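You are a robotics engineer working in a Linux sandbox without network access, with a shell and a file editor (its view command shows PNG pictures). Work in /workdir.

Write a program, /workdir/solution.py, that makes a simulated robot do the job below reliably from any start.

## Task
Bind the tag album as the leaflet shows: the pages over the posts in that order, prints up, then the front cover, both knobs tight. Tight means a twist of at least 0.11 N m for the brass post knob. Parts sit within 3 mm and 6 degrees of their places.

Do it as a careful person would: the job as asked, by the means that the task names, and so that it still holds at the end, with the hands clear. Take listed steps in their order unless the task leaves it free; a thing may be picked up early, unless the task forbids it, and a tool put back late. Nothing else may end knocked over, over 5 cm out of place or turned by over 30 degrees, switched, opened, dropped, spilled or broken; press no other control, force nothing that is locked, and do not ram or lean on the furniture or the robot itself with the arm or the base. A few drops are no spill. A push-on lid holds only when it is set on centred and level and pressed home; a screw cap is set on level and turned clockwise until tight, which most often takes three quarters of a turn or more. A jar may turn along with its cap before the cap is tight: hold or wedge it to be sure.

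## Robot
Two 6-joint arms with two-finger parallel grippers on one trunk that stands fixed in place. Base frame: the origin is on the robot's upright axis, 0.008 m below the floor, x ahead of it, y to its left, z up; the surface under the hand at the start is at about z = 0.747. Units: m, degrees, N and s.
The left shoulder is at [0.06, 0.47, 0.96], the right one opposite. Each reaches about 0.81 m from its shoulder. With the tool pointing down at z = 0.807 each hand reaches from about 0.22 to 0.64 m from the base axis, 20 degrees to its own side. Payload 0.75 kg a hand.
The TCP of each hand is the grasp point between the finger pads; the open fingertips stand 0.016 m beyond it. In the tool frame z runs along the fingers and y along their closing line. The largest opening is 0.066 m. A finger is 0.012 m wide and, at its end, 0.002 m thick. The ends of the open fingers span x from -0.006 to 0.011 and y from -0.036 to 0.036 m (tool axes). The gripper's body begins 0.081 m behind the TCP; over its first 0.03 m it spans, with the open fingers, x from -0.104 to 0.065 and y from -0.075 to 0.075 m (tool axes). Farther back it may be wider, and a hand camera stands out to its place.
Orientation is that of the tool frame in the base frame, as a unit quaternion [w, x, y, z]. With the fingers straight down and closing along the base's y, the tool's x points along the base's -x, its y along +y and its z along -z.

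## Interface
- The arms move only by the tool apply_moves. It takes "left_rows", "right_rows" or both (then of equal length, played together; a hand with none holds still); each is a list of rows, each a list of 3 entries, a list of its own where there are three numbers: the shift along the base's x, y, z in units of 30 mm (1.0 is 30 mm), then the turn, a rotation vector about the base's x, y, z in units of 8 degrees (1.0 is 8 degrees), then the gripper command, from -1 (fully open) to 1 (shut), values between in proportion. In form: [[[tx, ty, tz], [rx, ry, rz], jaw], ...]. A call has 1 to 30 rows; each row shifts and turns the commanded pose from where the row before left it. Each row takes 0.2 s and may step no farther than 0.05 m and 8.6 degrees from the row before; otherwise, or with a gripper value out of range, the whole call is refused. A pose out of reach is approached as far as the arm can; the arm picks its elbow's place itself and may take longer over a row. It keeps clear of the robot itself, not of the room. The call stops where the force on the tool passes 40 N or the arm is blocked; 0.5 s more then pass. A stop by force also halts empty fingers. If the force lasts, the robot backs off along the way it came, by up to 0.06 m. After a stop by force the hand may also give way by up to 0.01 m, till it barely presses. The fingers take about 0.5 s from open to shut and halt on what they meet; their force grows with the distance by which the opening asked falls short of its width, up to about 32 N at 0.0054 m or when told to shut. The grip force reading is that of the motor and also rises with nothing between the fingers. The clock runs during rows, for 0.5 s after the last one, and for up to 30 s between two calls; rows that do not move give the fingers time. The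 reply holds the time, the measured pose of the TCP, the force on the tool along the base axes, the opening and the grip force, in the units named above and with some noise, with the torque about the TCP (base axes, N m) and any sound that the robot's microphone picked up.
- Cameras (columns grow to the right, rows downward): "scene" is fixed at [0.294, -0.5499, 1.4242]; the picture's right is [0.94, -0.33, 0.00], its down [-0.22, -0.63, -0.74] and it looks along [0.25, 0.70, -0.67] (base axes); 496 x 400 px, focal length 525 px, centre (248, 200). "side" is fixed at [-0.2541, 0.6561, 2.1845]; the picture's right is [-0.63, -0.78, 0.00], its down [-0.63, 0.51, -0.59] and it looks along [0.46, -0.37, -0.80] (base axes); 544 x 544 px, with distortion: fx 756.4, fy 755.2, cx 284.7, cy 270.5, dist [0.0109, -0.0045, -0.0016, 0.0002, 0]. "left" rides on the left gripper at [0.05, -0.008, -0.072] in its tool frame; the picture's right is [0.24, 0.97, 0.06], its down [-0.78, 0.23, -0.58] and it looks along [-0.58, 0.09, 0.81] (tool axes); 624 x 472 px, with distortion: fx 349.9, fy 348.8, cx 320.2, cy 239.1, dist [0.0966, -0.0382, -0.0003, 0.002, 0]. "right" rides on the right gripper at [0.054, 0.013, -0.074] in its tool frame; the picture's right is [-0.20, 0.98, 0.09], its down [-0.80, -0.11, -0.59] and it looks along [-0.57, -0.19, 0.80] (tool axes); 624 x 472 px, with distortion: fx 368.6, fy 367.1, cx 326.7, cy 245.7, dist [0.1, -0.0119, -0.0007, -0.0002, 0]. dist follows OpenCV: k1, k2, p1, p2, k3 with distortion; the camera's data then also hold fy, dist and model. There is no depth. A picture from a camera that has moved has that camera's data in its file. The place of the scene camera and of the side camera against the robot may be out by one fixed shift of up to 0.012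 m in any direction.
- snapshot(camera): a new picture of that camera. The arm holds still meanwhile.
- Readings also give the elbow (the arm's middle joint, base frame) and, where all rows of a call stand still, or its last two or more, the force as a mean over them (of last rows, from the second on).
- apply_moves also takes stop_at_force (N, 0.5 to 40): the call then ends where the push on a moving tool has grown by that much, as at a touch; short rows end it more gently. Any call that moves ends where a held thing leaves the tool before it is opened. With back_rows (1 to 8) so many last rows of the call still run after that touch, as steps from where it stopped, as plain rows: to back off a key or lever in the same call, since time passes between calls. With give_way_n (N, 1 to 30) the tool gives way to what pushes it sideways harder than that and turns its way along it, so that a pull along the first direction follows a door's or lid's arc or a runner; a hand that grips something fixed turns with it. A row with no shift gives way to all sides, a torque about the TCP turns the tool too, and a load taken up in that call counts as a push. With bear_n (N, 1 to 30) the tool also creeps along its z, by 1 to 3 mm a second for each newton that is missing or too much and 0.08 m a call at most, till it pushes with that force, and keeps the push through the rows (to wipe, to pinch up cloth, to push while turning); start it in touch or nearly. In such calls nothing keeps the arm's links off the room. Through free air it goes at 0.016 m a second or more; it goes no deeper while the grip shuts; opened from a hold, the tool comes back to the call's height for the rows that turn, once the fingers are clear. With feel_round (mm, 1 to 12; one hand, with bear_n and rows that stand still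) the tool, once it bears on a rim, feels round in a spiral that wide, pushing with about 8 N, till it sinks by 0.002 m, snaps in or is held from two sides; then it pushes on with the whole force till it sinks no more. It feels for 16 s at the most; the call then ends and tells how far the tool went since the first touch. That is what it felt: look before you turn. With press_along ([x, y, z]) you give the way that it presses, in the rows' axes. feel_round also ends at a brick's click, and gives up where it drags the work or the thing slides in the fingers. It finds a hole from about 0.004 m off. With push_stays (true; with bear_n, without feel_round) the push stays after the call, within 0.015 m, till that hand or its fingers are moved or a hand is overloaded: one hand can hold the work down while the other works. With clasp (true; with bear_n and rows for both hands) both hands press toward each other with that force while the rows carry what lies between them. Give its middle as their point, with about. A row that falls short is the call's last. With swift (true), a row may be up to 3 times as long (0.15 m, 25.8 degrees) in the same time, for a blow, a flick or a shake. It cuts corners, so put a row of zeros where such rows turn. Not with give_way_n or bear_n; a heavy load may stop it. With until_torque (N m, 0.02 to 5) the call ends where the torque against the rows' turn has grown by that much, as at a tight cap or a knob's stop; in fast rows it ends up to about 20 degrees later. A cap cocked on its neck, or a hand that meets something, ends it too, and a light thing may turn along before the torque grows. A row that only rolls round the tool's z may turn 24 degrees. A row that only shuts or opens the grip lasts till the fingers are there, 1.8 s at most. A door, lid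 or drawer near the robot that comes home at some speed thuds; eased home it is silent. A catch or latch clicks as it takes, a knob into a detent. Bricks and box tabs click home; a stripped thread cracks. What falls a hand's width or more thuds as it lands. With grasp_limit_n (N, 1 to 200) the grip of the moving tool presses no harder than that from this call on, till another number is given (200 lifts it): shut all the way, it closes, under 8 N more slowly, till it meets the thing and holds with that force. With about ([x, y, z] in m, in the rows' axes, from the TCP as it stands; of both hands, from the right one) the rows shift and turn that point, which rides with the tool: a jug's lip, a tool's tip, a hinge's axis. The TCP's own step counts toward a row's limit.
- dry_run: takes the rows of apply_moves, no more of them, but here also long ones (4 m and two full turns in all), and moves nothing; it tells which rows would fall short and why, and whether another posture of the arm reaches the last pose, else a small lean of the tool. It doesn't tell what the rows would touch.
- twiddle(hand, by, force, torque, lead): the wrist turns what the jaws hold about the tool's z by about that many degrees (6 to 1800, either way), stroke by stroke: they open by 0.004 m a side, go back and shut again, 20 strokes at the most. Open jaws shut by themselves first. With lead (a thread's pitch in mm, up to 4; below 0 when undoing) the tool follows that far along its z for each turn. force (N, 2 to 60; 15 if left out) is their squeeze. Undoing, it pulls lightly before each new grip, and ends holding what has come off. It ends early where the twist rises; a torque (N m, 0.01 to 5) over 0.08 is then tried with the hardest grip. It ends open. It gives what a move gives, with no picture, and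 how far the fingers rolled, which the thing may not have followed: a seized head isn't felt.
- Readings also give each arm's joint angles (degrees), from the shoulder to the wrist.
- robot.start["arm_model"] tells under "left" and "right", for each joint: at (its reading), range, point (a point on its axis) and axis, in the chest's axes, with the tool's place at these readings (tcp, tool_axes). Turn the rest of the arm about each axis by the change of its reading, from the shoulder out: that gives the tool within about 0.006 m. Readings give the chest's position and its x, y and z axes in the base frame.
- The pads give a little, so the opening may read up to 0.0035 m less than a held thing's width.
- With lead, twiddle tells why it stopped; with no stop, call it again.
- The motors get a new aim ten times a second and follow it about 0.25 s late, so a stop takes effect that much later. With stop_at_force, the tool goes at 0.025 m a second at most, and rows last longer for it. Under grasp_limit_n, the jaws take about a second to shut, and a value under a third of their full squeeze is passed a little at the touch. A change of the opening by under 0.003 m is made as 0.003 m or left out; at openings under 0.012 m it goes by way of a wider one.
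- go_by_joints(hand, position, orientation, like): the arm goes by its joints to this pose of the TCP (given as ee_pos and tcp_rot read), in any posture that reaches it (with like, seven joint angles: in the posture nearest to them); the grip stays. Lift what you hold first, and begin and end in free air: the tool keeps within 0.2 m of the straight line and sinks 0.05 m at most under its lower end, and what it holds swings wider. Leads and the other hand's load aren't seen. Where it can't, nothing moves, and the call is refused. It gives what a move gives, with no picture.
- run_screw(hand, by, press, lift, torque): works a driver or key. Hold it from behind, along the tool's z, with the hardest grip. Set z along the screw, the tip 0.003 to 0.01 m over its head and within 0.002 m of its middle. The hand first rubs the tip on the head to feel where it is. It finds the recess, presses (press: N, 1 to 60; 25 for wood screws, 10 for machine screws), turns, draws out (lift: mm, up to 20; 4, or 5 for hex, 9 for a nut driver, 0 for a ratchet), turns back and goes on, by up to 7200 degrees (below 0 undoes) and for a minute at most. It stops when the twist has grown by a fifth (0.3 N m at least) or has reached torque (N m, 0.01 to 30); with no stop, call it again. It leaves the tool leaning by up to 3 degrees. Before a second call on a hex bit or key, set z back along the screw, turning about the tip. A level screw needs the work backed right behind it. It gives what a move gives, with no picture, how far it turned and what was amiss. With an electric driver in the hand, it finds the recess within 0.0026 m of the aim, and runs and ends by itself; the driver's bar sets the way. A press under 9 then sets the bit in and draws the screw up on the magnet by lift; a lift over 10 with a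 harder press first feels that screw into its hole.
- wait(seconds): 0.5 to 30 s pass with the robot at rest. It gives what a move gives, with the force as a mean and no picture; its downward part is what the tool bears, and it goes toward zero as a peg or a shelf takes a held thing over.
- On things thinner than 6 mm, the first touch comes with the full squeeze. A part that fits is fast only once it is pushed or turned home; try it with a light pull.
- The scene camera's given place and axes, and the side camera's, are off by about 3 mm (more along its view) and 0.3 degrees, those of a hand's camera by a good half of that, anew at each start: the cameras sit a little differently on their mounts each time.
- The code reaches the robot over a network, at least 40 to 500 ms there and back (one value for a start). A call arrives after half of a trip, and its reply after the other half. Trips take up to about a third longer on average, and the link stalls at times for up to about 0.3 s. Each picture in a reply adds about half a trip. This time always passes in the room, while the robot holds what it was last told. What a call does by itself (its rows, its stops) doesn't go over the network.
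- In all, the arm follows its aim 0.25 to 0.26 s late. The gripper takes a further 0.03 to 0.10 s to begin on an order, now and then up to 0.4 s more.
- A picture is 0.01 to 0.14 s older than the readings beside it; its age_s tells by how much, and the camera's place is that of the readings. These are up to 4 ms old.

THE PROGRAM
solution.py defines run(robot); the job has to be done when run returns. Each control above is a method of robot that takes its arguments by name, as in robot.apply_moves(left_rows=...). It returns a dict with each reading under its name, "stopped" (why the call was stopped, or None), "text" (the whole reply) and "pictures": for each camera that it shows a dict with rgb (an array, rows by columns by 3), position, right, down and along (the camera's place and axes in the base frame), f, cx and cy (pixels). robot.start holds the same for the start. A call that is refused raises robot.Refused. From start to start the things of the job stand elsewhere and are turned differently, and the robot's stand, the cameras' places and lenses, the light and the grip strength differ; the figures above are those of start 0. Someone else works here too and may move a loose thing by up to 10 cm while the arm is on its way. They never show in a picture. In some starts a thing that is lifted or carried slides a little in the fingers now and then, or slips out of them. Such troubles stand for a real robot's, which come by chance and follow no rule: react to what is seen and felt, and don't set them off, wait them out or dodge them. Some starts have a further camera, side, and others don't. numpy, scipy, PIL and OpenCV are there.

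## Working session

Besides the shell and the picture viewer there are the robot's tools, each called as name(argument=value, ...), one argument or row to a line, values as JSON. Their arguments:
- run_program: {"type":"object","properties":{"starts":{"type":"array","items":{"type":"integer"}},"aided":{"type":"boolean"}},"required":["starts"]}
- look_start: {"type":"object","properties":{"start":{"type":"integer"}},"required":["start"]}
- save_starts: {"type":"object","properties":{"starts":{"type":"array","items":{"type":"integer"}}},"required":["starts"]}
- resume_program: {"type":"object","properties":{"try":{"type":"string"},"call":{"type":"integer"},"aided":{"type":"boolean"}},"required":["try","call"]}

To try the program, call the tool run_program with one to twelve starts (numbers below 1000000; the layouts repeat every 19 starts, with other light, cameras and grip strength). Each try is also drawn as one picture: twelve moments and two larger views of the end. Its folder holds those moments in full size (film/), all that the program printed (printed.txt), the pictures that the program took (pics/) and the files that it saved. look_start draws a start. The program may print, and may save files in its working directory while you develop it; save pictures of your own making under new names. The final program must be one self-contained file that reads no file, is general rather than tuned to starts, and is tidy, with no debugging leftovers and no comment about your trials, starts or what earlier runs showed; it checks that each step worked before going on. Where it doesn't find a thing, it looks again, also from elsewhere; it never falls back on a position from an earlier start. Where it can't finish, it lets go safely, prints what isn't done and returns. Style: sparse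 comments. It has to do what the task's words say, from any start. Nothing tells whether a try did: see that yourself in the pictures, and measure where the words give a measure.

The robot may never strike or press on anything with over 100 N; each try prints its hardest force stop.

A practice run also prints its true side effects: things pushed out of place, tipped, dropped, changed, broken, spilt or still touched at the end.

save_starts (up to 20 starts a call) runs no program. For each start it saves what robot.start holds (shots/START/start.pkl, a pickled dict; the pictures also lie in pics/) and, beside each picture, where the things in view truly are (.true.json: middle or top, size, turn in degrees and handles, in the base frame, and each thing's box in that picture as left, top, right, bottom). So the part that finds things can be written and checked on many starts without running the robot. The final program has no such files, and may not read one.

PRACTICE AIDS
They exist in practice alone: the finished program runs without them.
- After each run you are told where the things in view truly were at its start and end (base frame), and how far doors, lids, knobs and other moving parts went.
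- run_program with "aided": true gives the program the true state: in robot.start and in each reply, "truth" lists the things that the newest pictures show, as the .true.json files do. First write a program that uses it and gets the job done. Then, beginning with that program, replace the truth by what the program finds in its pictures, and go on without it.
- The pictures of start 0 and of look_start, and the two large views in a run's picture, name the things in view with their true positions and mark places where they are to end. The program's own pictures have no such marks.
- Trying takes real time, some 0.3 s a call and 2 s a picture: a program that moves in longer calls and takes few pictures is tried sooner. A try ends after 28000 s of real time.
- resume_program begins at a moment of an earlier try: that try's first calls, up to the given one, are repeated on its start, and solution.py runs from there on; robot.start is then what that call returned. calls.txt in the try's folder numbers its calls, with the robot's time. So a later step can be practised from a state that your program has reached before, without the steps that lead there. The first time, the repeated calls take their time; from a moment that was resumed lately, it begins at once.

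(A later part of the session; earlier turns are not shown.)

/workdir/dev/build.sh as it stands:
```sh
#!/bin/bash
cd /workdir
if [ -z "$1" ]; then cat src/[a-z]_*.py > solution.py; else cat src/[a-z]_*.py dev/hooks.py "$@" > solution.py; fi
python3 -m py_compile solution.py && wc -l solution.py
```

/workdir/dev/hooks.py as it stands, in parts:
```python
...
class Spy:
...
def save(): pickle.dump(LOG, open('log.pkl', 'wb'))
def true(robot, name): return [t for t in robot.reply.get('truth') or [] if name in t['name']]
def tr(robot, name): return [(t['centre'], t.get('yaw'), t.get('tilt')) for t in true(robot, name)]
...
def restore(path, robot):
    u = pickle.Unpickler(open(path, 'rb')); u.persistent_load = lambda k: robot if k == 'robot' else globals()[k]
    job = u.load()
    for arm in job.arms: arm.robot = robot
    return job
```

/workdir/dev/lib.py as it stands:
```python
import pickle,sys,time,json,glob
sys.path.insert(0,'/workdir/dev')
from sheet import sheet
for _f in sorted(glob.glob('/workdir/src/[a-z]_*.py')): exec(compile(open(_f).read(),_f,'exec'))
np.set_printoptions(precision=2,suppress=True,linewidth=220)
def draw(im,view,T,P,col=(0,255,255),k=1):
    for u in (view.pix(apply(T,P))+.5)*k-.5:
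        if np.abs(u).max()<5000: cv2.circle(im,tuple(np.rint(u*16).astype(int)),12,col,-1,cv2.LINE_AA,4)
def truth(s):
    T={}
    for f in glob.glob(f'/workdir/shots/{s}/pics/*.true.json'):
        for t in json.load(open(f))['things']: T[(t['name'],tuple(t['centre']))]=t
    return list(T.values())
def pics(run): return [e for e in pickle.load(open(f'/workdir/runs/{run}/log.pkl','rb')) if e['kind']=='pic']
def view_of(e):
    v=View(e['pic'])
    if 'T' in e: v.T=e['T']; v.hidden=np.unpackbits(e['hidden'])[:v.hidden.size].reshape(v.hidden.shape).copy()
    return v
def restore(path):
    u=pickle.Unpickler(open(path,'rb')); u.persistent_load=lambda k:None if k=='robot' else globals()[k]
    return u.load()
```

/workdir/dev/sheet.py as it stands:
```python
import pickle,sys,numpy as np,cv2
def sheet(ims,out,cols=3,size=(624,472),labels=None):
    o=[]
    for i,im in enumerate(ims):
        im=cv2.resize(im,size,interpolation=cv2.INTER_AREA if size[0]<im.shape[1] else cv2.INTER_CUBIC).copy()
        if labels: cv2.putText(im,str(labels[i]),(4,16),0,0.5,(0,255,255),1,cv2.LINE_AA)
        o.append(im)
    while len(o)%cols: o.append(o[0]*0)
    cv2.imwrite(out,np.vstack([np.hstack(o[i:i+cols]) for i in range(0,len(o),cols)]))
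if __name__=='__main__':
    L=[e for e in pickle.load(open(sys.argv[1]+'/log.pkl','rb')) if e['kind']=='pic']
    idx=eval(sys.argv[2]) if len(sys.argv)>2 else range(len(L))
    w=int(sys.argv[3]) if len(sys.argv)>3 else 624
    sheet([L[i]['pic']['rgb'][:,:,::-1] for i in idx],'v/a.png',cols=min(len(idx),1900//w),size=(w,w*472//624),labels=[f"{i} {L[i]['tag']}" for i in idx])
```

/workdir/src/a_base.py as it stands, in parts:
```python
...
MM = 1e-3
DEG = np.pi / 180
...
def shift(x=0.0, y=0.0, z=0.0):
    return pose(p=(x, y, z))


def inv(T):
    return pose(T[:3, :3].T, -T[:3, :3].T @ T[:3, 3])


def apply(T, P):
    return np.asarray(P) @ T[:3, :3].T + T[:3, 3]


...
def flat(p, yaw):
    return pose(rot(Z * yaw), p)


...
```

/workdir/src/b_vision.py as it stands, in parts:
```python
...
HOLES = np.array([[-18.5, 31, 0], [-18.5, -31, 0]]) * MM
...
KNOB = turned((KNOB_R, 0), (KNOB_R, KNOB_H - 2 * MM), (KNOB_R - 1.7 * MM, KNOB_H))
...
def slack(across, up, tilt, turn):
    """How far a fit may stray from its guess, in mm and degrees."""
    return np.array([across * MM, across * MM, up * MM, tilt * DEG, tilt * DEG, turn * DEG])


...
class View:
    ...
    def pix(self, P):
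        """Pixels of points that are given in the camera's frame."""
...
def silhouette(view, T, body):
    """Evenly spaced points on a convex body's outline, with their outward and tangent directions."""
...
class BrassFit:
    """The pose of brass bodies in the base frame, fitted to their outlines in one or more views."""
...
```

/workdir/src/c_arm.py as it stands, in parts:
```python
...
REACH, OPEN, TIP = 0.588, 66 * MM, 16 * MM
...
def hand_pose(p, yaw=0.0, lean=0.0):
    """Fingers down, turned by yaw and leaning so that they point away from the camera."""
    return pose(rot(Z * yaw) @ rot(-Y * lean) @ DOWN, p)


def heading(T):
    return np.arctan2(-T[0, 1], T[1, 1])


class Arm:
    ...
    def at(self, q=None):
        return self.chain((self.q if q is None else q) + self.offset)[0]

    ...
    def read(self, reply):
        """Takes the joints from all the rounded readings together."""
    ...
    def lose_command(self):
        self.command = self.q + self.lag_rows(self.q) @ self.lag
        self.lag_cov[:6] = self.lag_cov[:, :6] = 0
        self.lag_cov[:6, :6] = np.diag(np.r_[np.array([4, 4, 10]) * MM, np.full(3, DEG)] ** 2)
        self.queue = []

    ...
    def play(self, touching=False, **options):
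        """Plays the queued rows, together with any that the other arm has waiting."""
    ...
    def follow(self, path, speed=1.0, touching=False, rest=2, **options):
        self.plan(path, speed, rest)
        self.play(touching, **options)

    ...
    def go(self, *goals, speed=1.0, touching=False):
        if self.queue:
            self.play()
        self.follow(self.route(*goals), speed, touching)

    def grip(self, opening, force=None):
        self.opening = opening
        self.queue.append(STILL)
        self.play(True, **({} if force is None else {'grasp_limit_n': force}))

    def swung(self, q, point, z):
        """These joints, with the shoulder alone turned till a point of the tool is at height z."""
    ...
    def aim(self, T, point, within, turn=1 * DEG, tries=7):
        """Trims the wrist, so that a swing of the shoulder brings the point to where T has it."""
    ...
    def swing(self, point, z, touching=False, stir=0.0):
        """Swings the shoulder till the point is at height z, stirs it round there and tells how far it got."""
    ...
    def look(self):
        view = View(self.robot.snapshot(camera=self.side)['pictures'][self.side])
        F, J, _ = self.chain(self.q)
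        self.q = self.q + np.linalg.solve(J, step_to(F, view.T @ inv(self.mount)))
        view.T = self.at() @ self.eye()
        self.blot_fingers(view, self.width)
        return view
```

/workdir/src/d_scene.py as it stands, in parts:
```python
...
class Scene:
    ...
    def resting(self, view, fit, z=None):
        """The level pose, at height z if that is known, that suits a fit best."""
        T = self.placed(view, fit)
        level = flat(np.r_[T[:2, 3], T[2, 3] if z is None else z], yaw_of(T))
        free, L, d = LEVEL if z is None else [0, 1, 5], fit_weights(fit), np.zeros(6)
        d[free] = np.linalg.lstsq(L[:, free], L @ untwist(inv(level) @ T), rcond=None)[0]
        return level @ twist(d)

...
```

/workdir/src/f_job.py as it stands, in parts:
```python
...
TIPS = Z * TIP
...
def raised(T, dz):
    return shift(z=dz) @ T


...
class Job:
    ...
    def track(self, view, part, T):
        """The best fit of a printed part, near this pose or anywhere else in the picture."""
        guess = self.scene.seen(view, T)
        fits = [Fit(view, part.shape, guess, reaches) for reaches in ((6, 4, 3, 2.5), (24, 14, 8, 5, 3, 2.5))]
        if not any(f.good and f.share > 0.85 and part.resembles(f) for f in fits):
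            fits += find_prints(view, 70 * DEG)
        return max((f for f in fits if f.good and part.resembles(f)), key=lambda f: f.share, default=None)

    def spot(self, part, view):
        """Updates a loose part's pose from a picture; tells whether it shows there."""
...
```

resume_program(
  try="017_start14",
  call=378,
  aided=true,
)

```text
start 14: the program ran to its end; ended at 770 s after 84 calls; force stops 0; side effects: the hand isn't clear of tj orange; picture: runs/018_start14/film.png
truly, at the start (base frame, m): album back cover middle [0.48, 0.092, 0.762], turned 95.0 degrees; blue album page middle [0.596, 0.339, 0.757], turned 102.0 degrees; yellow album page middle [0.611, 0.239, 0.757], turned 99.0 degrees; red album page middle [0.607, -0.16, 0.755], turned -69.0 degrees; green album page middle [0.461, 0.318, 0.757], turned -71.0 degrees; pink album page middle [0.456, -0.185, 0.755], turned -74.0 degrees; purple album page middle [0.443, -0.085, 0.755], turned 78.0 degrees; orange album page middle [0.475, 0.214, 0.757], turned 114.0 degrees; album front cover middle [0.588, -0.059, 0.756], turned 101.0 degrees; brass post knob middle [0.585, -0.26, 0.752], turned -171.0 degrees; brass post knob middle [0.505, -0.273, 0.752], turned 73.0 degrees; page board middle [0.531, 0.275, 0.746], turned -80.0 degrees; cover board middle [0.527, -0.153, 0.745], turned -81.0 degrees
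truly, at the end (base frame, m): album back cover middle [0.247, -0.044, 0.761], turned -67.0 degrees; blue album page middle [0.252, -0.043, 0.744], turned -68.0 degrees; yellow album page middle [0.252, -0.043, 0.749], turned -69.0 degrees; red album page middle [0.252, -0.043, 0.753], turned -67.0 degrees; green album page middle [0.251, -0.043, 0.757], turned -68.0 degrees; pink album page middle [0.252, -0.043, 0.762], turned -67.0 degrees; purple album page middle [0.252, -0.043, 0.766], turned -67.0 degrees; orange album page middle [0.251, -0.042, 0.771], turned -68.0 degrees; album front cover middle [0.247, -0.044, 0.775], turned -67.0 degrees; brass post knob middle [0.585, -0.26, 0.752], turned -171.0 degrees; brass post knob middle [0.269, -0.016, 0.785], turned -72.0 degrees; page board middle [0.531, 0.275, 0.746], turned -80.0 degrees; cover board middle [0.527, -0.153, 0.745], turned -81.0 degrees
9 q6 -123.2 lag 0.30 0.26 tips [0.4  1.57 6.57] 0.9 0.07 0.0155 32.9 [([0.272, 0.005, 0.785], 83.0)] 69.0
401 q6 -110.9 lag 0.40 -0.01 tips [0.97 2.15 6.61] 3.7 0.07 0.0155 33.2 [([0.273, 0.005, 0.785], 71.0)] 58.0
403 q6 -99.2 lag 0.23 0.22 tips [-0.04  1.06  6.69] -0.7 0.07 0.0155 33.2 [([0.272, 0.004, 0.785], 59.0)] 46.0
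405 q6 -87.3 lag 0.30 0.33 tips [0.1  2.02 7.31] -0.4 0.04 0.0155 33.0 [([0.272, 0.005, 0.786], 47.0)] 34.0
408 q6 -87.0 lag -0.02 0.01 tips [-1.16 -0.26  9.63] -0.9 -0.01 0.0395 0.1 [([0.27, 0.003, 0.785], 47.0)] 33.0
True
   aim 414 calls 1 [ 0.22  0.23 -0.08]
   aim 415 calls 0 [-0.22 -0.55 -0.06]
417 q6 -147.6 lag -0.45 -0.50 tips [-1.18 -1.37  3.73] 1.1 0.05 0.0395 0.1 [([0.27, 0.003, 0.785], 47.0)] 33.0
420 q6 -147.1 lag -0.48 -0.41 tips [-0.01  1.41  3.37] 6.2 -0.03 0.0157 33.1 [([0.271, 0.006, 0.785], 46.0)] 33.0
422 q6 -136.1 lag 0.64 0.58 tips [-0.37  1.73  3.45] 6.7 0.15 0.0157 32.8 [([0.271, 0.006, 0.785], 35.0)] 32.0
424 q6 -123.9 lag 0.53 0.38 tips [-1.05  2.22  3.49] 7.3 0.12 0.0157 33.3 [([0.271, 0.006, 0.785], 24.0)] 24.0
426 q6 -111.7 lag 0.12 0.17 tips [-1.16  2.54  3.45] 6.1 0.08 0.0157 33.6 [([0.27, 0.006, 0.785], 12.0)] 13.0
428 q6 -99.8 lag 0.40 0.20 tips [-1.83  2.72  3.54] 5.8 0.1 0.0157 32.7 [([0.27, 0.006, 0.785], 0.0)] 3.0
430 q6 -88.1 lag 0.56 0.56 tips [-1.84  3.05  3.26] 7.8 0.12 0.0157 32.8 [([0.27, 0.005, 0.785], -11.0)] -8.0
433 q6 -87.7 lag 0.14 0.16 tips [-2.37 -3.04  4.78] -0.3 0.01 0.0397 0.1 [([0.268, -0.001, 0.785], -11.0)] -8.0
False
   aim 440 calls 2 [-0.31 -0.36  0.24]
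   aim 443 calls 2 [0.33 0.51 0.3 ]
445 q6 -147.0 lag -0.55 -0.63 tips [-1.6  -1.61  7.1 ] -0.7 -0.03 0.0397 0.0 [([0.268, -0.001, 0.785], -11.0)] -8.0
448 q6 -147.0 lag -0.03 -0.01 tips [0.01 1.68 6.8 ] 7.8 -0.05 0.0157 33.4 [([0.273, -0.005, 0.785], -13.0)] -10.0
450 q6 -135.5 lag 0.58 0.53 tips [0.49 3.14 6.72] 0.5 0.08 0.0157 32.9 [([0.274, -0.004, 0.785], -24.0)] -21.0
452 q6 -123.3 lag 0.68 0.28 tips [0.14 3.04 6.69] 2.6 0.08 0.0157 32.8 [([0.274, -0.005, 0.785], -36.0)] -33.0
454 q6 -110.9 lag -0.03 -0.16 tips [-0.54  3.43  6.81] 1.4 0.02 0.0157 33.6 [([0.274, -0.006, 0.785], -48.0)] -45.0
456 q6 -99.2 lag 0.15 0.17 tips [-1.26  3.36  6.82] 2.4 0.08 0.0157 33.4 [([0.273, -0.007, 0.785], -60.0)] -56.0
458 q6 -87.4 lag 0.76 0.40 tips [-0.9   3.44  6.84] 2.0 0.12 0.0157 33.4 [([0.273, -0.007, 0.785], -72.0)] -67.0
461 q6 -87.2 lag 0.10 0.17 tips [-4.69 -4.07  7.06] -1.7 0.0 0.0397 0.2 [([0.269, -0.016, 0.785], -72.0)] -67.0
```

```bash
cd /workdir && head -12 runs/018_start14/printed.txt | cut -c1-200
```

```text
True
   aim 387 calls 5 [ 0.27 -0.77  0.26]
   aim 390 calls 2 [-0.64 -0.34  0.43]
392 q6 -146.9 lag -0.45 -0.62 tips [0.07 1.35 6.68] -0.5 0.02 0.0397 0.0 [([0.272, 0.003, 0.785], 108.0)] 76.0
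395 q6 -146.9 lag -0.05 -0.01 tips [0.78 2.69 6.72] -0.1 -0.02 0.0155 33.7 [([0.273, 0.006, 0.785], 107.0)] 74.0
397 q6 -135.3 lag 0.45 0.33 tips [0.95 2.65 6.52] 1.9 0.05 0.0155 33.2 [([0.273, 0.006, 0.785], 95.0)] 74.0
399 q6 -123.2 lag 0.30 0.26 tips [0.4  1.57 6.57] 0.9 0.07 0.0155 32.9 [([0.272, 0.005, 0.785], 83.0)] 69.0
401 q6 -110.9 lag 0.40 -0.01 tips [0.97 2.15 6.61] 3.7 0.07 0.0155 33.2 [([0.273, 0.005, 0.785], 71.0)] 58.0
403 q6 -99.2 lag 0.23 0.22 tips [-0.04  1.06  6.69] -0.7 0.07 0.0155 33.2 [([0.272, 0.004, 0.785], 59.0)] 46.0
405 q6 -87.3 lag 0.30 0.33 tips [0.1  2.02 7.31] -0.4 0.04 0.0155 33.0 [([0.272, 0.005, 0.786], 47.0)] 34.0
408 q6 -87.0 lag -0.02 0.01 tips [-1.16 -0.26  9.63] -0.9 -0.01 0.0395 0.1 [([0.27, 0.003, 0.785], 47.0)] 33.0
True
```

```bash
cd /workdir && cat > dev/x5.py <<'E'
def tk(robot): return [(t['centre'], t.get('yaw')) for t in true(robot, 'knob') if t['centre'][0] < .4][0]
def run(robot):
    robot = Spy(robot); robot.n = 378
    try:
        job = restore('/workdir/runs/017_start14/state_s4.pkl', robot); arm = job.arms[1]; s = job.scale
        def report(t):
            v = arm.look(); r = robot.last
            print(t, 'q6 %.1f lag %.2f' % (arm.q[5] / DEG, (arm.command - arm.q)[5] / DEG), (apply(arm.at(), TIPS) - job.post) / MM, r['right_wrist_force'][2], r['right_ft_torque'][2], arm.width, *tk(robot), tr(robot, 'back')[0][1], 'rel', tk(robot)[1] - tr(robot, 'back')[0][1])
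        arm.grip(40 * MM)
        job.front.T = raised(job.album.T, .035); print(job.spot(job.front, arm.look())); job.post = apply(job.front.T, HOLES[0] * s)
        T = hand_pose(job.post + Z * 6 * MM, heading(arm.at())) @ shift(z=-TIP)
        arm.go(raised(T, 8 * MM)); arm.aim(T, TIPS, .7 * MM); arm.swing(TIPS, job.post[2] + 6 * MM); arm.aim(T, TIPS, .7 * MM)
        report(0); arm.grip(0, 200); q0 = arm.q.copy(); z = apply(arm.at(), TIPS)[2]
        for press in (6, 10, 16, 24, 32):
            for i in range(3):
                q = arm.swung(q0, TIPS, z - press * MM); q0[5] += 12 * DEG
                arm.follow([q] + list(np.linspace(q, np.r_[q[:5], q0[5]], 4)), touching=True, rest=0); report(press)
    finally:
        save()
E
dev/build.sh dev/x5.py
```

```text
1249 solution.py
```

resume_program(
  try="017_start14",
  call=378,
  aided=true,
)

```text
start 14: the program ran to its end; ended at 724 s after 40 calls; force stops 0; side effects: tj front is still touched; tj knob1 is still touched; picture: runs/019_start14/film.png
truly, at the start (base frame, m): album back cover middle [0.48, 0.092, 0.762], turned 95.0 degrees; blue album page middle [0.596, 0.339, 0.757], turned 102.0 degrees; yellow album page middle [0.611, 0.239, 0.757], turned 99.0 degrees; red album page middle [0.607, -0.16, 0.755], turned -69.0 degrees; green album page middle [0.461, 0.318, 0.757], turned -71.0 degrees; pink album page middle [0.456, -0.185, 0.755], turned -74.0 degrees; purple album page middle [0.443, -0.085, 0.755], turned 78.0 degrees; orange album page middle [0.475, 0.214, 0.757], turned 114.0 degrees; album front cover middle [0.588, -0.059, 0.756], turned 101.0 degrees; brass post knob middle [0.585, -0.26, 0.752], turned -171.0 degrees; brass post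 knob middle [0.505, -0.273, 0.752], turned 73.0 degrees; page board middle [0.531, 0.275, 0.746], turned -80.0 degrees; cover board middle [0.527, -0.153, 0.745], turned -81.0 degrees
truly, at the end (base frame, m): album back cover middle [0.306, -0.003, 0.761], turned 46.0 degrees; blue album page middle [0.303, 0.001, 0.744], turned 46.0 degrees; yellow album page middle [0.303, 0.0, 0.749], turned 45.0 degrees; red album page middle [0.303, 0.001, 0.753], turned 46.0 degrees; green album page middle [0.304, -0.001, 0.757], turned 46.0 degrees; pink album page middle [0.303, 0.0, 0.762], turned 47.0 degrees; purple album page middle [0.303, 0.0, 0.766], turned 47.0 degrees; orange album page middle [0.303, 0.0, 0.771], turned 46.0 degrees; album front cover middle [0.306, -0.003, 0.775], turned 47.0 degrees; brass post knob middle [0.585, -0.26, 0.752], turned -171.0 degrees; brass post knob middle [0.271, 0.005, 0.784], turned -24.0 degrees; page board middle [0.531, 0.275, 0.746], turned -80.0 degrees; cover board middle [0.527, -0.153, 0.745], turned -81.0 degrees
True
   aim 383 calls 2 [-0.13 -0.34  0.07]
   aim 386 calls 2 [ 0.18 -0.55 -0.08]
0 q6 -150.2 lag -0.61 [-0.71  0.31  6.39] 0.1 -0.04 0.0397 [0.272, 0.003, 0.785] 108.0 76.0 rel 32.0
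6 q6 -138.0 lag -0.50 [-0.7   0.51  6.31] 6.4 0.03 0.0157 [0.272, 0.004, 0.785] 95.0 75.0 rel 20.0
6 q6 -126.4 lag -0.12 [-0.61  0.6   6.37] 7.8 0.08 0.0157 [0.272, 0.004, 0.785] 84.0 75.0 rel 9.0
6 q6 -114.6 lag 0.08 [-1.02 -0.45  6.13] 8.6 0.17 0.0157 [0.272, 0.003, 0.785] 74.0 71.0 rel 3.0
10 q6 -103.0 lag 0.43 [-0.84  0.24  5.94] 10.5 0.21 0.0157 [0.272, 0.003, 0.785] 65.0 71.0 rel -6.0
10 q6 -90.6 lag 0.05 [-1.16  0.16  5.63] 12.2 0.18 0.0157 [0.272, 0.003, 0.785] 54.0 62.0 rel -8.0
10 q6 -78.8 lag 0.27 [-1.36  0.08  5.29] 11.4 0.22 0.0157 [0.271, 0.003, 0.785] 45.0 54.0 rel -9.0
16 q6 -66.4 lag -0.12 [-1.38 -0.21  3.51] 12.0 0.08 0.0158 [0.271, 0.003, 0.785] 45.0 54.0 rel -9.0
16 q6 -54.8 lag 0.27 [-0.78 -0.29  2.09] 12.3 0.21 0.0157 [0.271, 0.003, 0.785] 45.0 54.0 rel -9.0
16 q6 -43.0 lag 0.45 [-1.96 -0.01  1.79] 13.5 0.27 0.0157 [0.27, 0.004, 0.785] 36.0 48.0 rel -12.0
24 q6 -30.5 lag -0.08 [-1.83 -1.91 -1.39] 18.6 0.03 0.0154 [0.27, 0.004, 0.785] 35.0 48.0 rel -13.0
24 q6 -18.5 lag -0.05 [-2.25 -1.27 -1.36] 17.0 0.01 0.0154 [0.27, 0.004, 0.785] 24.0 47.0 rel -23.0
24 q6 -6.2 lag -0.29 [-2.37 -1.39 -1.43] 21.0 0.04 0.0154 [0.27, 0.004, 0.785] 12.0 47.0 rel -35.0
32 q6 5.5 lag -0.02 [-2.44 -0.72 -1.76] 21.4 0.02 0.0154 [0.271, 0.005, 0.785] 0.0 47.0 rel -47.0
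32 q6 17.5 lag -0.02 [-2.95 -0.06 -1.76] 21.3 0.08 0.0154 [0.271, 0.005, 0.785] -12.0 47.0 rel -59.0
32 q6 29.5 lag -0.06 [-3.05  0.29 -1.78] 21.0 0.0 0.0152 [0.271, 0.005, 0.784] -24.0 46.0 rel -70.0
```

```bash
cd /workdir && python3 - <<'E'
import pickle
L=pickle.load(open('runs/019_start14/log.pkl','rb'))
for e in L:
    if e['kind']!='pic':
        x=[l for l in e['r']['text'].split('\n') if not l.startswith(('left','right','chest','clock'))]
        if x: print(e['n'],x)
        if e['n']==407: print(e['r'].keys())
    else: print(e['n'],[(t['name'][:11],t['foot_top_z'],t['tilt']) for t in e['truth'] if t['centre'][0]<.4 and ('knob' in t['name'] or 'cover' in t['name'] or 'orange' in t['name'])]) if e['n']>400 else 0
E
```

```text
402 [('album back ', [0.737, 0.786], 0), ('orange albu', [0.768, 0.773], 0), ('album front', [0.773, 0.778], 0), ('brass post ', [0.778, 0.792], 0)]
404 [('album back ', [0.737, 0.786], 0), ('orange albu', [0.768, 0.773], 0), ('album front', [0.773, 0.778], 0), ('brass post ', [0.778, 0.792], 0)]
406 [('album back ', [0.737, 0.786], 0), ('orange albu', [0.768, 0.773], 0), ('album front', [0.773, 0.778], 0), ('brass post ', [0.778, 0.792], 0)]
dict_keys(['stopped', 'text', 'clock', 'left_ee_pos', 'left_tcp_rot', 'left_wrist_force', 'left_ft_torque', 'left_grip_width', 'left_gripper_force', 'left_joint angles', 'left_elbow', 'right_ee_pos', 'right_tcp_rot', 'right_wrist_force', 'right_ft_torque', 'right_grip_width', 'right_gripper_force', 'right_joint angles', 'right_elbow', "right joints allow a turn about the tool's z of", 'chest position', 'chest axes', 'truth'])
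408 [('album back ', [0.737, 0.786], 0), ('orange albu', [0.768, 0.773], 0), ('album front', [0.773, 0.778], 0), ('brass post ', [0.778, 0.792], 0)]
410 [('album back ', [0.737, 0.786], 0), ('orange albu', [0.768, 0.773], 0), ('album front', [0.773, 0.778], 0), ('brass post ', [0.778, 0.792], 0)]
412 [('album back ', [0.737, 0.786], 0), ('orange albu', [0.768, 0.773], 0), ('album front', [0.772, 0.778], 0), ('brass post ', [0.778, 0.792], 0)]
414 [('album back ', [0.737, 0.786], 0), ('orange albu', [0.768, 0.773], 0), ('album front', [0.772, 0.778], 0), ('brass post ', [0.778, 0.792], 0)]
416 [('album back ', [0.737, 0.786], 0), ('orange albu', [0.768, 0.774], 1), ('album front', [0.772, 0.779], 1), ('brass post ', [0.778, 0.791], 0)]
418 [('album back ', [0.737, 0.786], 0), ('orange albu', [0.768, 0.774], 1), ('album front', [0.772, 0.779], 1), ('brass post ', [0.777, 0.791], 0)]
```

```bash
cd /workdir && python3 - <<'E'
p='dev/x5.py'; s=open(p).read()
s=s.replace("robot.n = 378","robot.n = 418").replace("        arm.grip(40 * MM)\n        job.front.T","""        arm.read(robot.start); arm.queue = [[[0, 0, .5], [0, 0, 0]]] * 2; arm.play(True); arm.lose_command()
        arm.grip(40 * MM); arm.go(raised(arm.at(), .02)); arm.follow(np.linspace(arm.q, np.r_[arm.q[:5], -150 * DEG], 25))
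        job.front.T""").replace("(6, 10, 16, 24, 32)","(8, 8)")
open(p,'w').write(s)
E
dev/build.sh dev/x5.py
```

```text
1250 solution.py
```

resume_program(
  try="019_start14",
  call=418,
  aided=true,
)

```text
start 14: the program crashed; ended at 768 s after 27 calls; force stops 0; side effects: the hand isn't clear of tj orange; picture: runs/020_start14/film.png
truly, at the start (base frame, m): album back cover middle [0.48, 0.092, 0.762], turned 95.0 degrees; blue album page middle [0.596, 0.339, 0.757], turned 102.0 degrees; yellow album page middle [0.611, 0.239, 0.757], turned 99.0 degrees; red album page middle [0.607, -0.16, 0.755], turned -69.0 degrees; green album page middle [0.461, 0.318, 0.757], turned -71.0 degrees; pink album page middle [0.456, -0.185, 0.755], turned -74.0 degrees; purple album page middle [0.443, -0.085, 0.755], turned 78.0 degrees; orange album page middle [0.475, 0.214, 0.757], turned 114.0 degrees; album front cover middle [0.588, -0.059, 0.756], turned 101.0 degrees; brass post knob middle [0.585, -0.26, 0.752], turned -171.0 degrees; brass post knob middle [0.505, -0.273, 0.752], turned 73.0 degrees; page board middle [0.531, 0.275, 0.746], turned -80.0 degrees; cover board middle [0.527, -0.153, 0.745], turned -81.0 degrees
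truly, at the end (base frame, m): album back cover middle [0.258, -0.017, 0.761], turned 48.0 degrees; blue album page middle [0.254, -0.014, 0.744], turned 47.0 degrees; yellow album page middle [0.254, -0.014, 0.749], turned 47.0 degrees; red album page middle [0.255, -0.013, 0.753], turned 48.0 degrees; green album page middle [0.255, -0.015, 0.758], turned 47.0 degrees; pink album page middle [0.255, -0.014, 0.762], turned 49.0 degrees; purple album page middle [0.254, -0.014, 0.766], turned 49.0 degrees; orange album page middle [0.254, -0.014, 0.771], turned 48.0 degrees; album front cover middle [0.257, -0.017, 0.775], turned 49.0 degrees; brass post knob middle [0.585, -0.26, 0.752], turned -171.0 degrees; brass post knob middle [0.223, -0.01, 0.785], turned -23.0 degrees; page board middle [0.531, 0.275, 0.746], turned -80.0 degrees; cover board middle [0.527, -0.153, 0.745], turned -81.0 degrees
True
   aim 430 calls 6 [-0.44 -0.28  0.1 ]
   aim 438 calls 7 [-1.18  2.28  0.58]
0 q6 -153.0 lag 0.32 [ 0.77 -2.1   7.04] -0.8 0.05 0.0402 [0.245, -0.009, 0.785] -16.0 55.0 rel -71.0
8 q6 -142.3 lag 1.64 [2.48 0.17 6.68] 8.3 0.22 0.0155 [0.247, -0.009, 0.785] -17.0 54.0 rel -71.0
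8 q6 -129.3 lag 0.62 [ 4.62 -0.15  5.97] 9.6 0.06 0.0146 [0.247, -0.009, 0.785] -18.0 54.0 rel -72.0
   !! 445 apply_moves stopped in row 5 (right hand): the held thing left the tool; the commanded pose is now the measured one ['stopped in row 5 (right hand): the held thing left the tool; the commanded pose is now the measured one']
Traceback (most recent call last):
  File "solution.py", line 1248, in run
    arm.follow([q] + list(np.linspace(q, np.r_[q[:5], q0[5]], 4)), touching=True, rest=0); report(press)
    ~~~~~~~~~~^^^^^^^^^^^^^^^^^^^^^^^^^^^^^^^^^^^^^^^^^^^^^^^^^^^^^^^^^^^^^^^^^^^^^^^^^^^
  File "solution.py", line 626, in follow
    self.play(touching, **options)
    ~~~~~~~~~^^^^^^^^^^^^^^^^^^^^^
  File "solution.py", line 619, in play
    raise Halted(f'the {self.side} arm was stopped: {reply["stopped"]}')
<run_path>.Halted: the right arm was stopped: stopped in row 5 (right hand): the held thing left the tool; the commanded pose is now the measured one
```

```bash
cd /workdir && cat > dev/t23.py <<'E'
exec(open('/workdir/dev/lib.py').read())
job=restore('runs/013_start14/state_front.pkl'); arm=job.arms[1]; s=job.scale
ims=[]
def crop(v,T,P):
    u=v.pix(apply(T,Z*.007)).astype(int); k=3; im=cv2.resize(v.rgb[:,:,::-1],None,fx=k,fy=k,interpolation=cv2.INTER_CUBIC); im=np.uint8(255*(im/255)**.7)
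    draw(im,v,T,P,k=k); u=np.clip(u,60,v.size-60); ims.append(im[(u[1]-60)*k:(u[1]+60)*k,(u[0]-60)*k:(u[0]+60)*k])
for run,ns in (('017_start14',(377,)),('018_start14',(392,408,417,433,445,461)),):
  for e in pics(run):
    if e['n'] not in ns: continue
    v=view_of(e); t=[t for t in e['truth'] if 'front' in t['name']][0]
    f=job.track(v,job.front,flat(np.array(t['centre'])+[-.0035,.001,.004],t['yaw']*DEG))
    if not f: print(e['n'],'no'); continue
    C=job.scene.resting(v,f); K=shift(*apply(C,HOLES[0]*s))
    b=BrassFit([v],[KNOB*s],K,slack(3,.1,.1,.1)); 
    print(e['n'],round(f.share,2),C[:3,3]/MM,t['foot_top_z'],'knob',b.hits,round(b.share,2),round(b.swell,2),e['hand'][:3,:3].T@(b.T-K)[:3,3]/MM)
    T=inv(v.T)@b.T; crop(v,T,silhouette(v,T,KNOB*s)[0])
E={e['n']:e for e in pics('014_start14')}; K=shift(.4997,-.2749,.7474)
for n in (256,258,261,264): v=view_of(E[n]); T=inv(v.T)@K; crop(v,T,silhouette(v,T,KNOB*s)[0])
sheet(ims[:10],'v/a.png',5,(360,360),['']*10)
E
python3 dev/t23.py
```

```text
377 0.78 [303.75  13.25 778.34] [0.773, 0.778] knob [31] 0.65 -0.55 [-0.09  0.32 -0.  ]
392 0.75 [303.34  14.6  778.4 ] [0.773, 0.778] knob [34] 0.71 -0.5 [-0.01  0.31  0.01]
408 0.81 [299.15 -11.21 778.13] [0.773, 0.778] knob [33] 0.69 -0.09 [ 0.04 -0.59 -0.  ]
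417 0.74 [299.29 -11.25 778.88] [0.773, 0.778] knob [28] 0.58 -0.56 [0.22 0.13 0.01]
433 0.78 [278.98 -33.39 778.83] [0.773, 0.778] knob [25] 0.52 -0.18 [ 0.01 -0.69 -0.01]
445 0.79 [278.76 -33.16 779.15] [0.773, 0.778] knob [23] 0.48 -0.25 [0.98 0.46 0.  ]
461 0.81 [244.12 -43.27 778.6 ] [0.773, 0.778] knob [21] 0.44 -0.11 [ 0.25 -0.32 -0.01]
```

View /workdir/v/a.png

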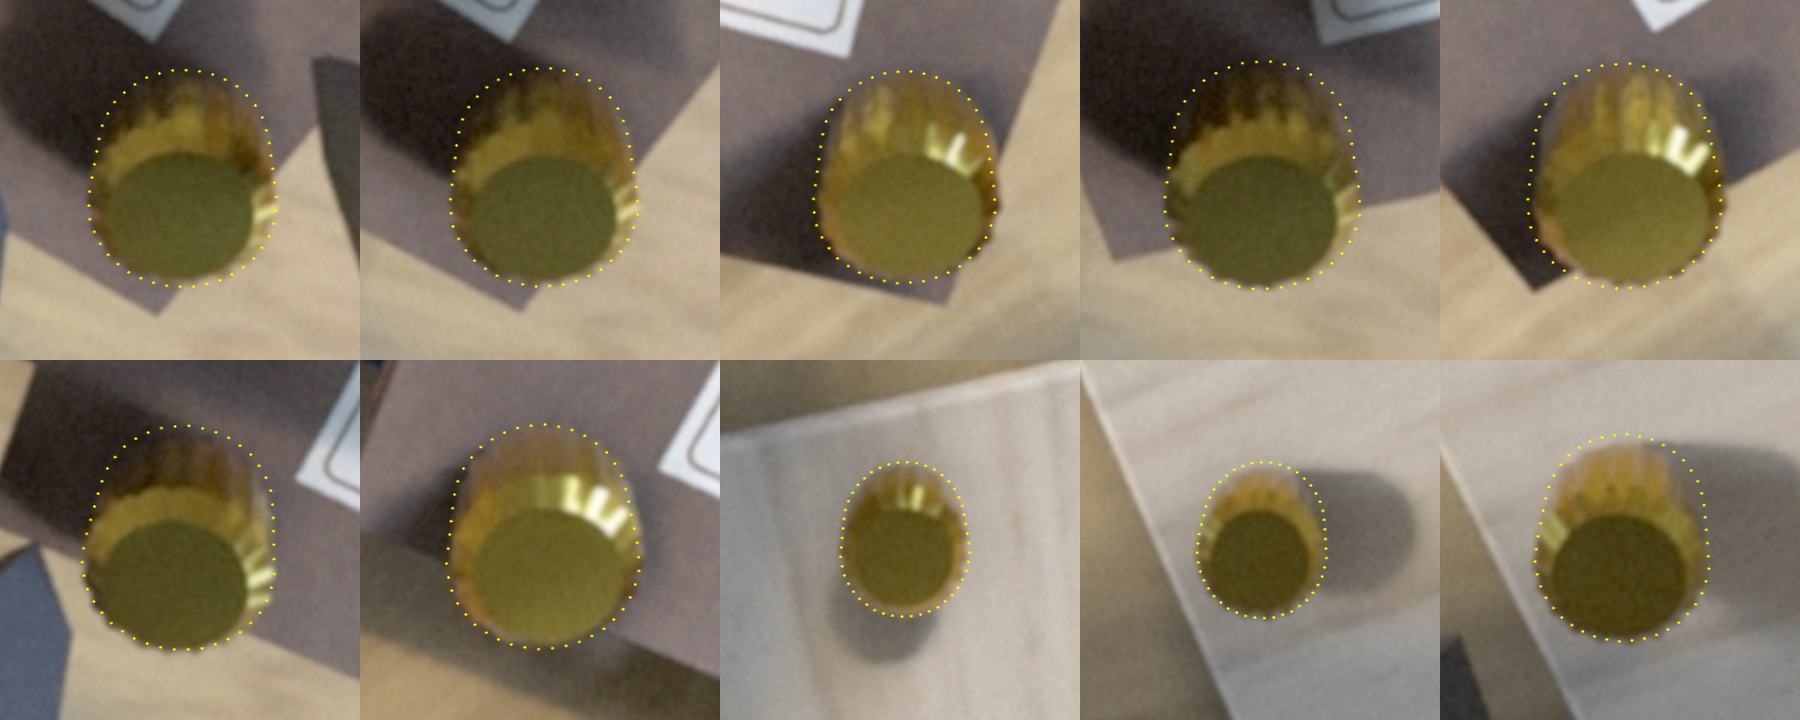

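```bash
cd /workdir && python3 - <<'E'
exec(open('/workdir/dev/lib.py').read())
E=[e for r in ('009_start0','009_start14') for e in pics(r) if 'leaflet' in e['tag']]
sheet([cv2.resize(e['pic']['rgb'][:280,:,::-1][::-1,::-1],None,fx=1.5,fy=1.5,interpolation=cv2.INTER_CUBIC) for e in E],'v/a.png',2,(936,420),['']*4)
print([e['T'][:3,3] for e in E]); print([t for e in E for t in e['truth'] if 'leaflet' in t['name']][::2])
E
```

```text
[array([ 0.33, -0.07,  1.01]), array([0.34, 0.07, 1.01]), array([ 0.33, -0.07,  1.01]), array([0.33, 0.07, 1.01])]
[{'name': 'leaflet', 'centre': [0.825, 0.097, 0.88], 'size': [0.42, 0.193, 0.265], 'yaw': -82.0, 'tilt': 0, 'foot_top_z': [0.747, 1.013]}, {'name': 'leaflet', 'centre': [0.796, 0.081, 0.87], 'size': [0.42, 0.193, 0.265], 'yaw': -92.0, 'tilt': 0, 'foot_top_z': [0.737, 1.002]}]
```

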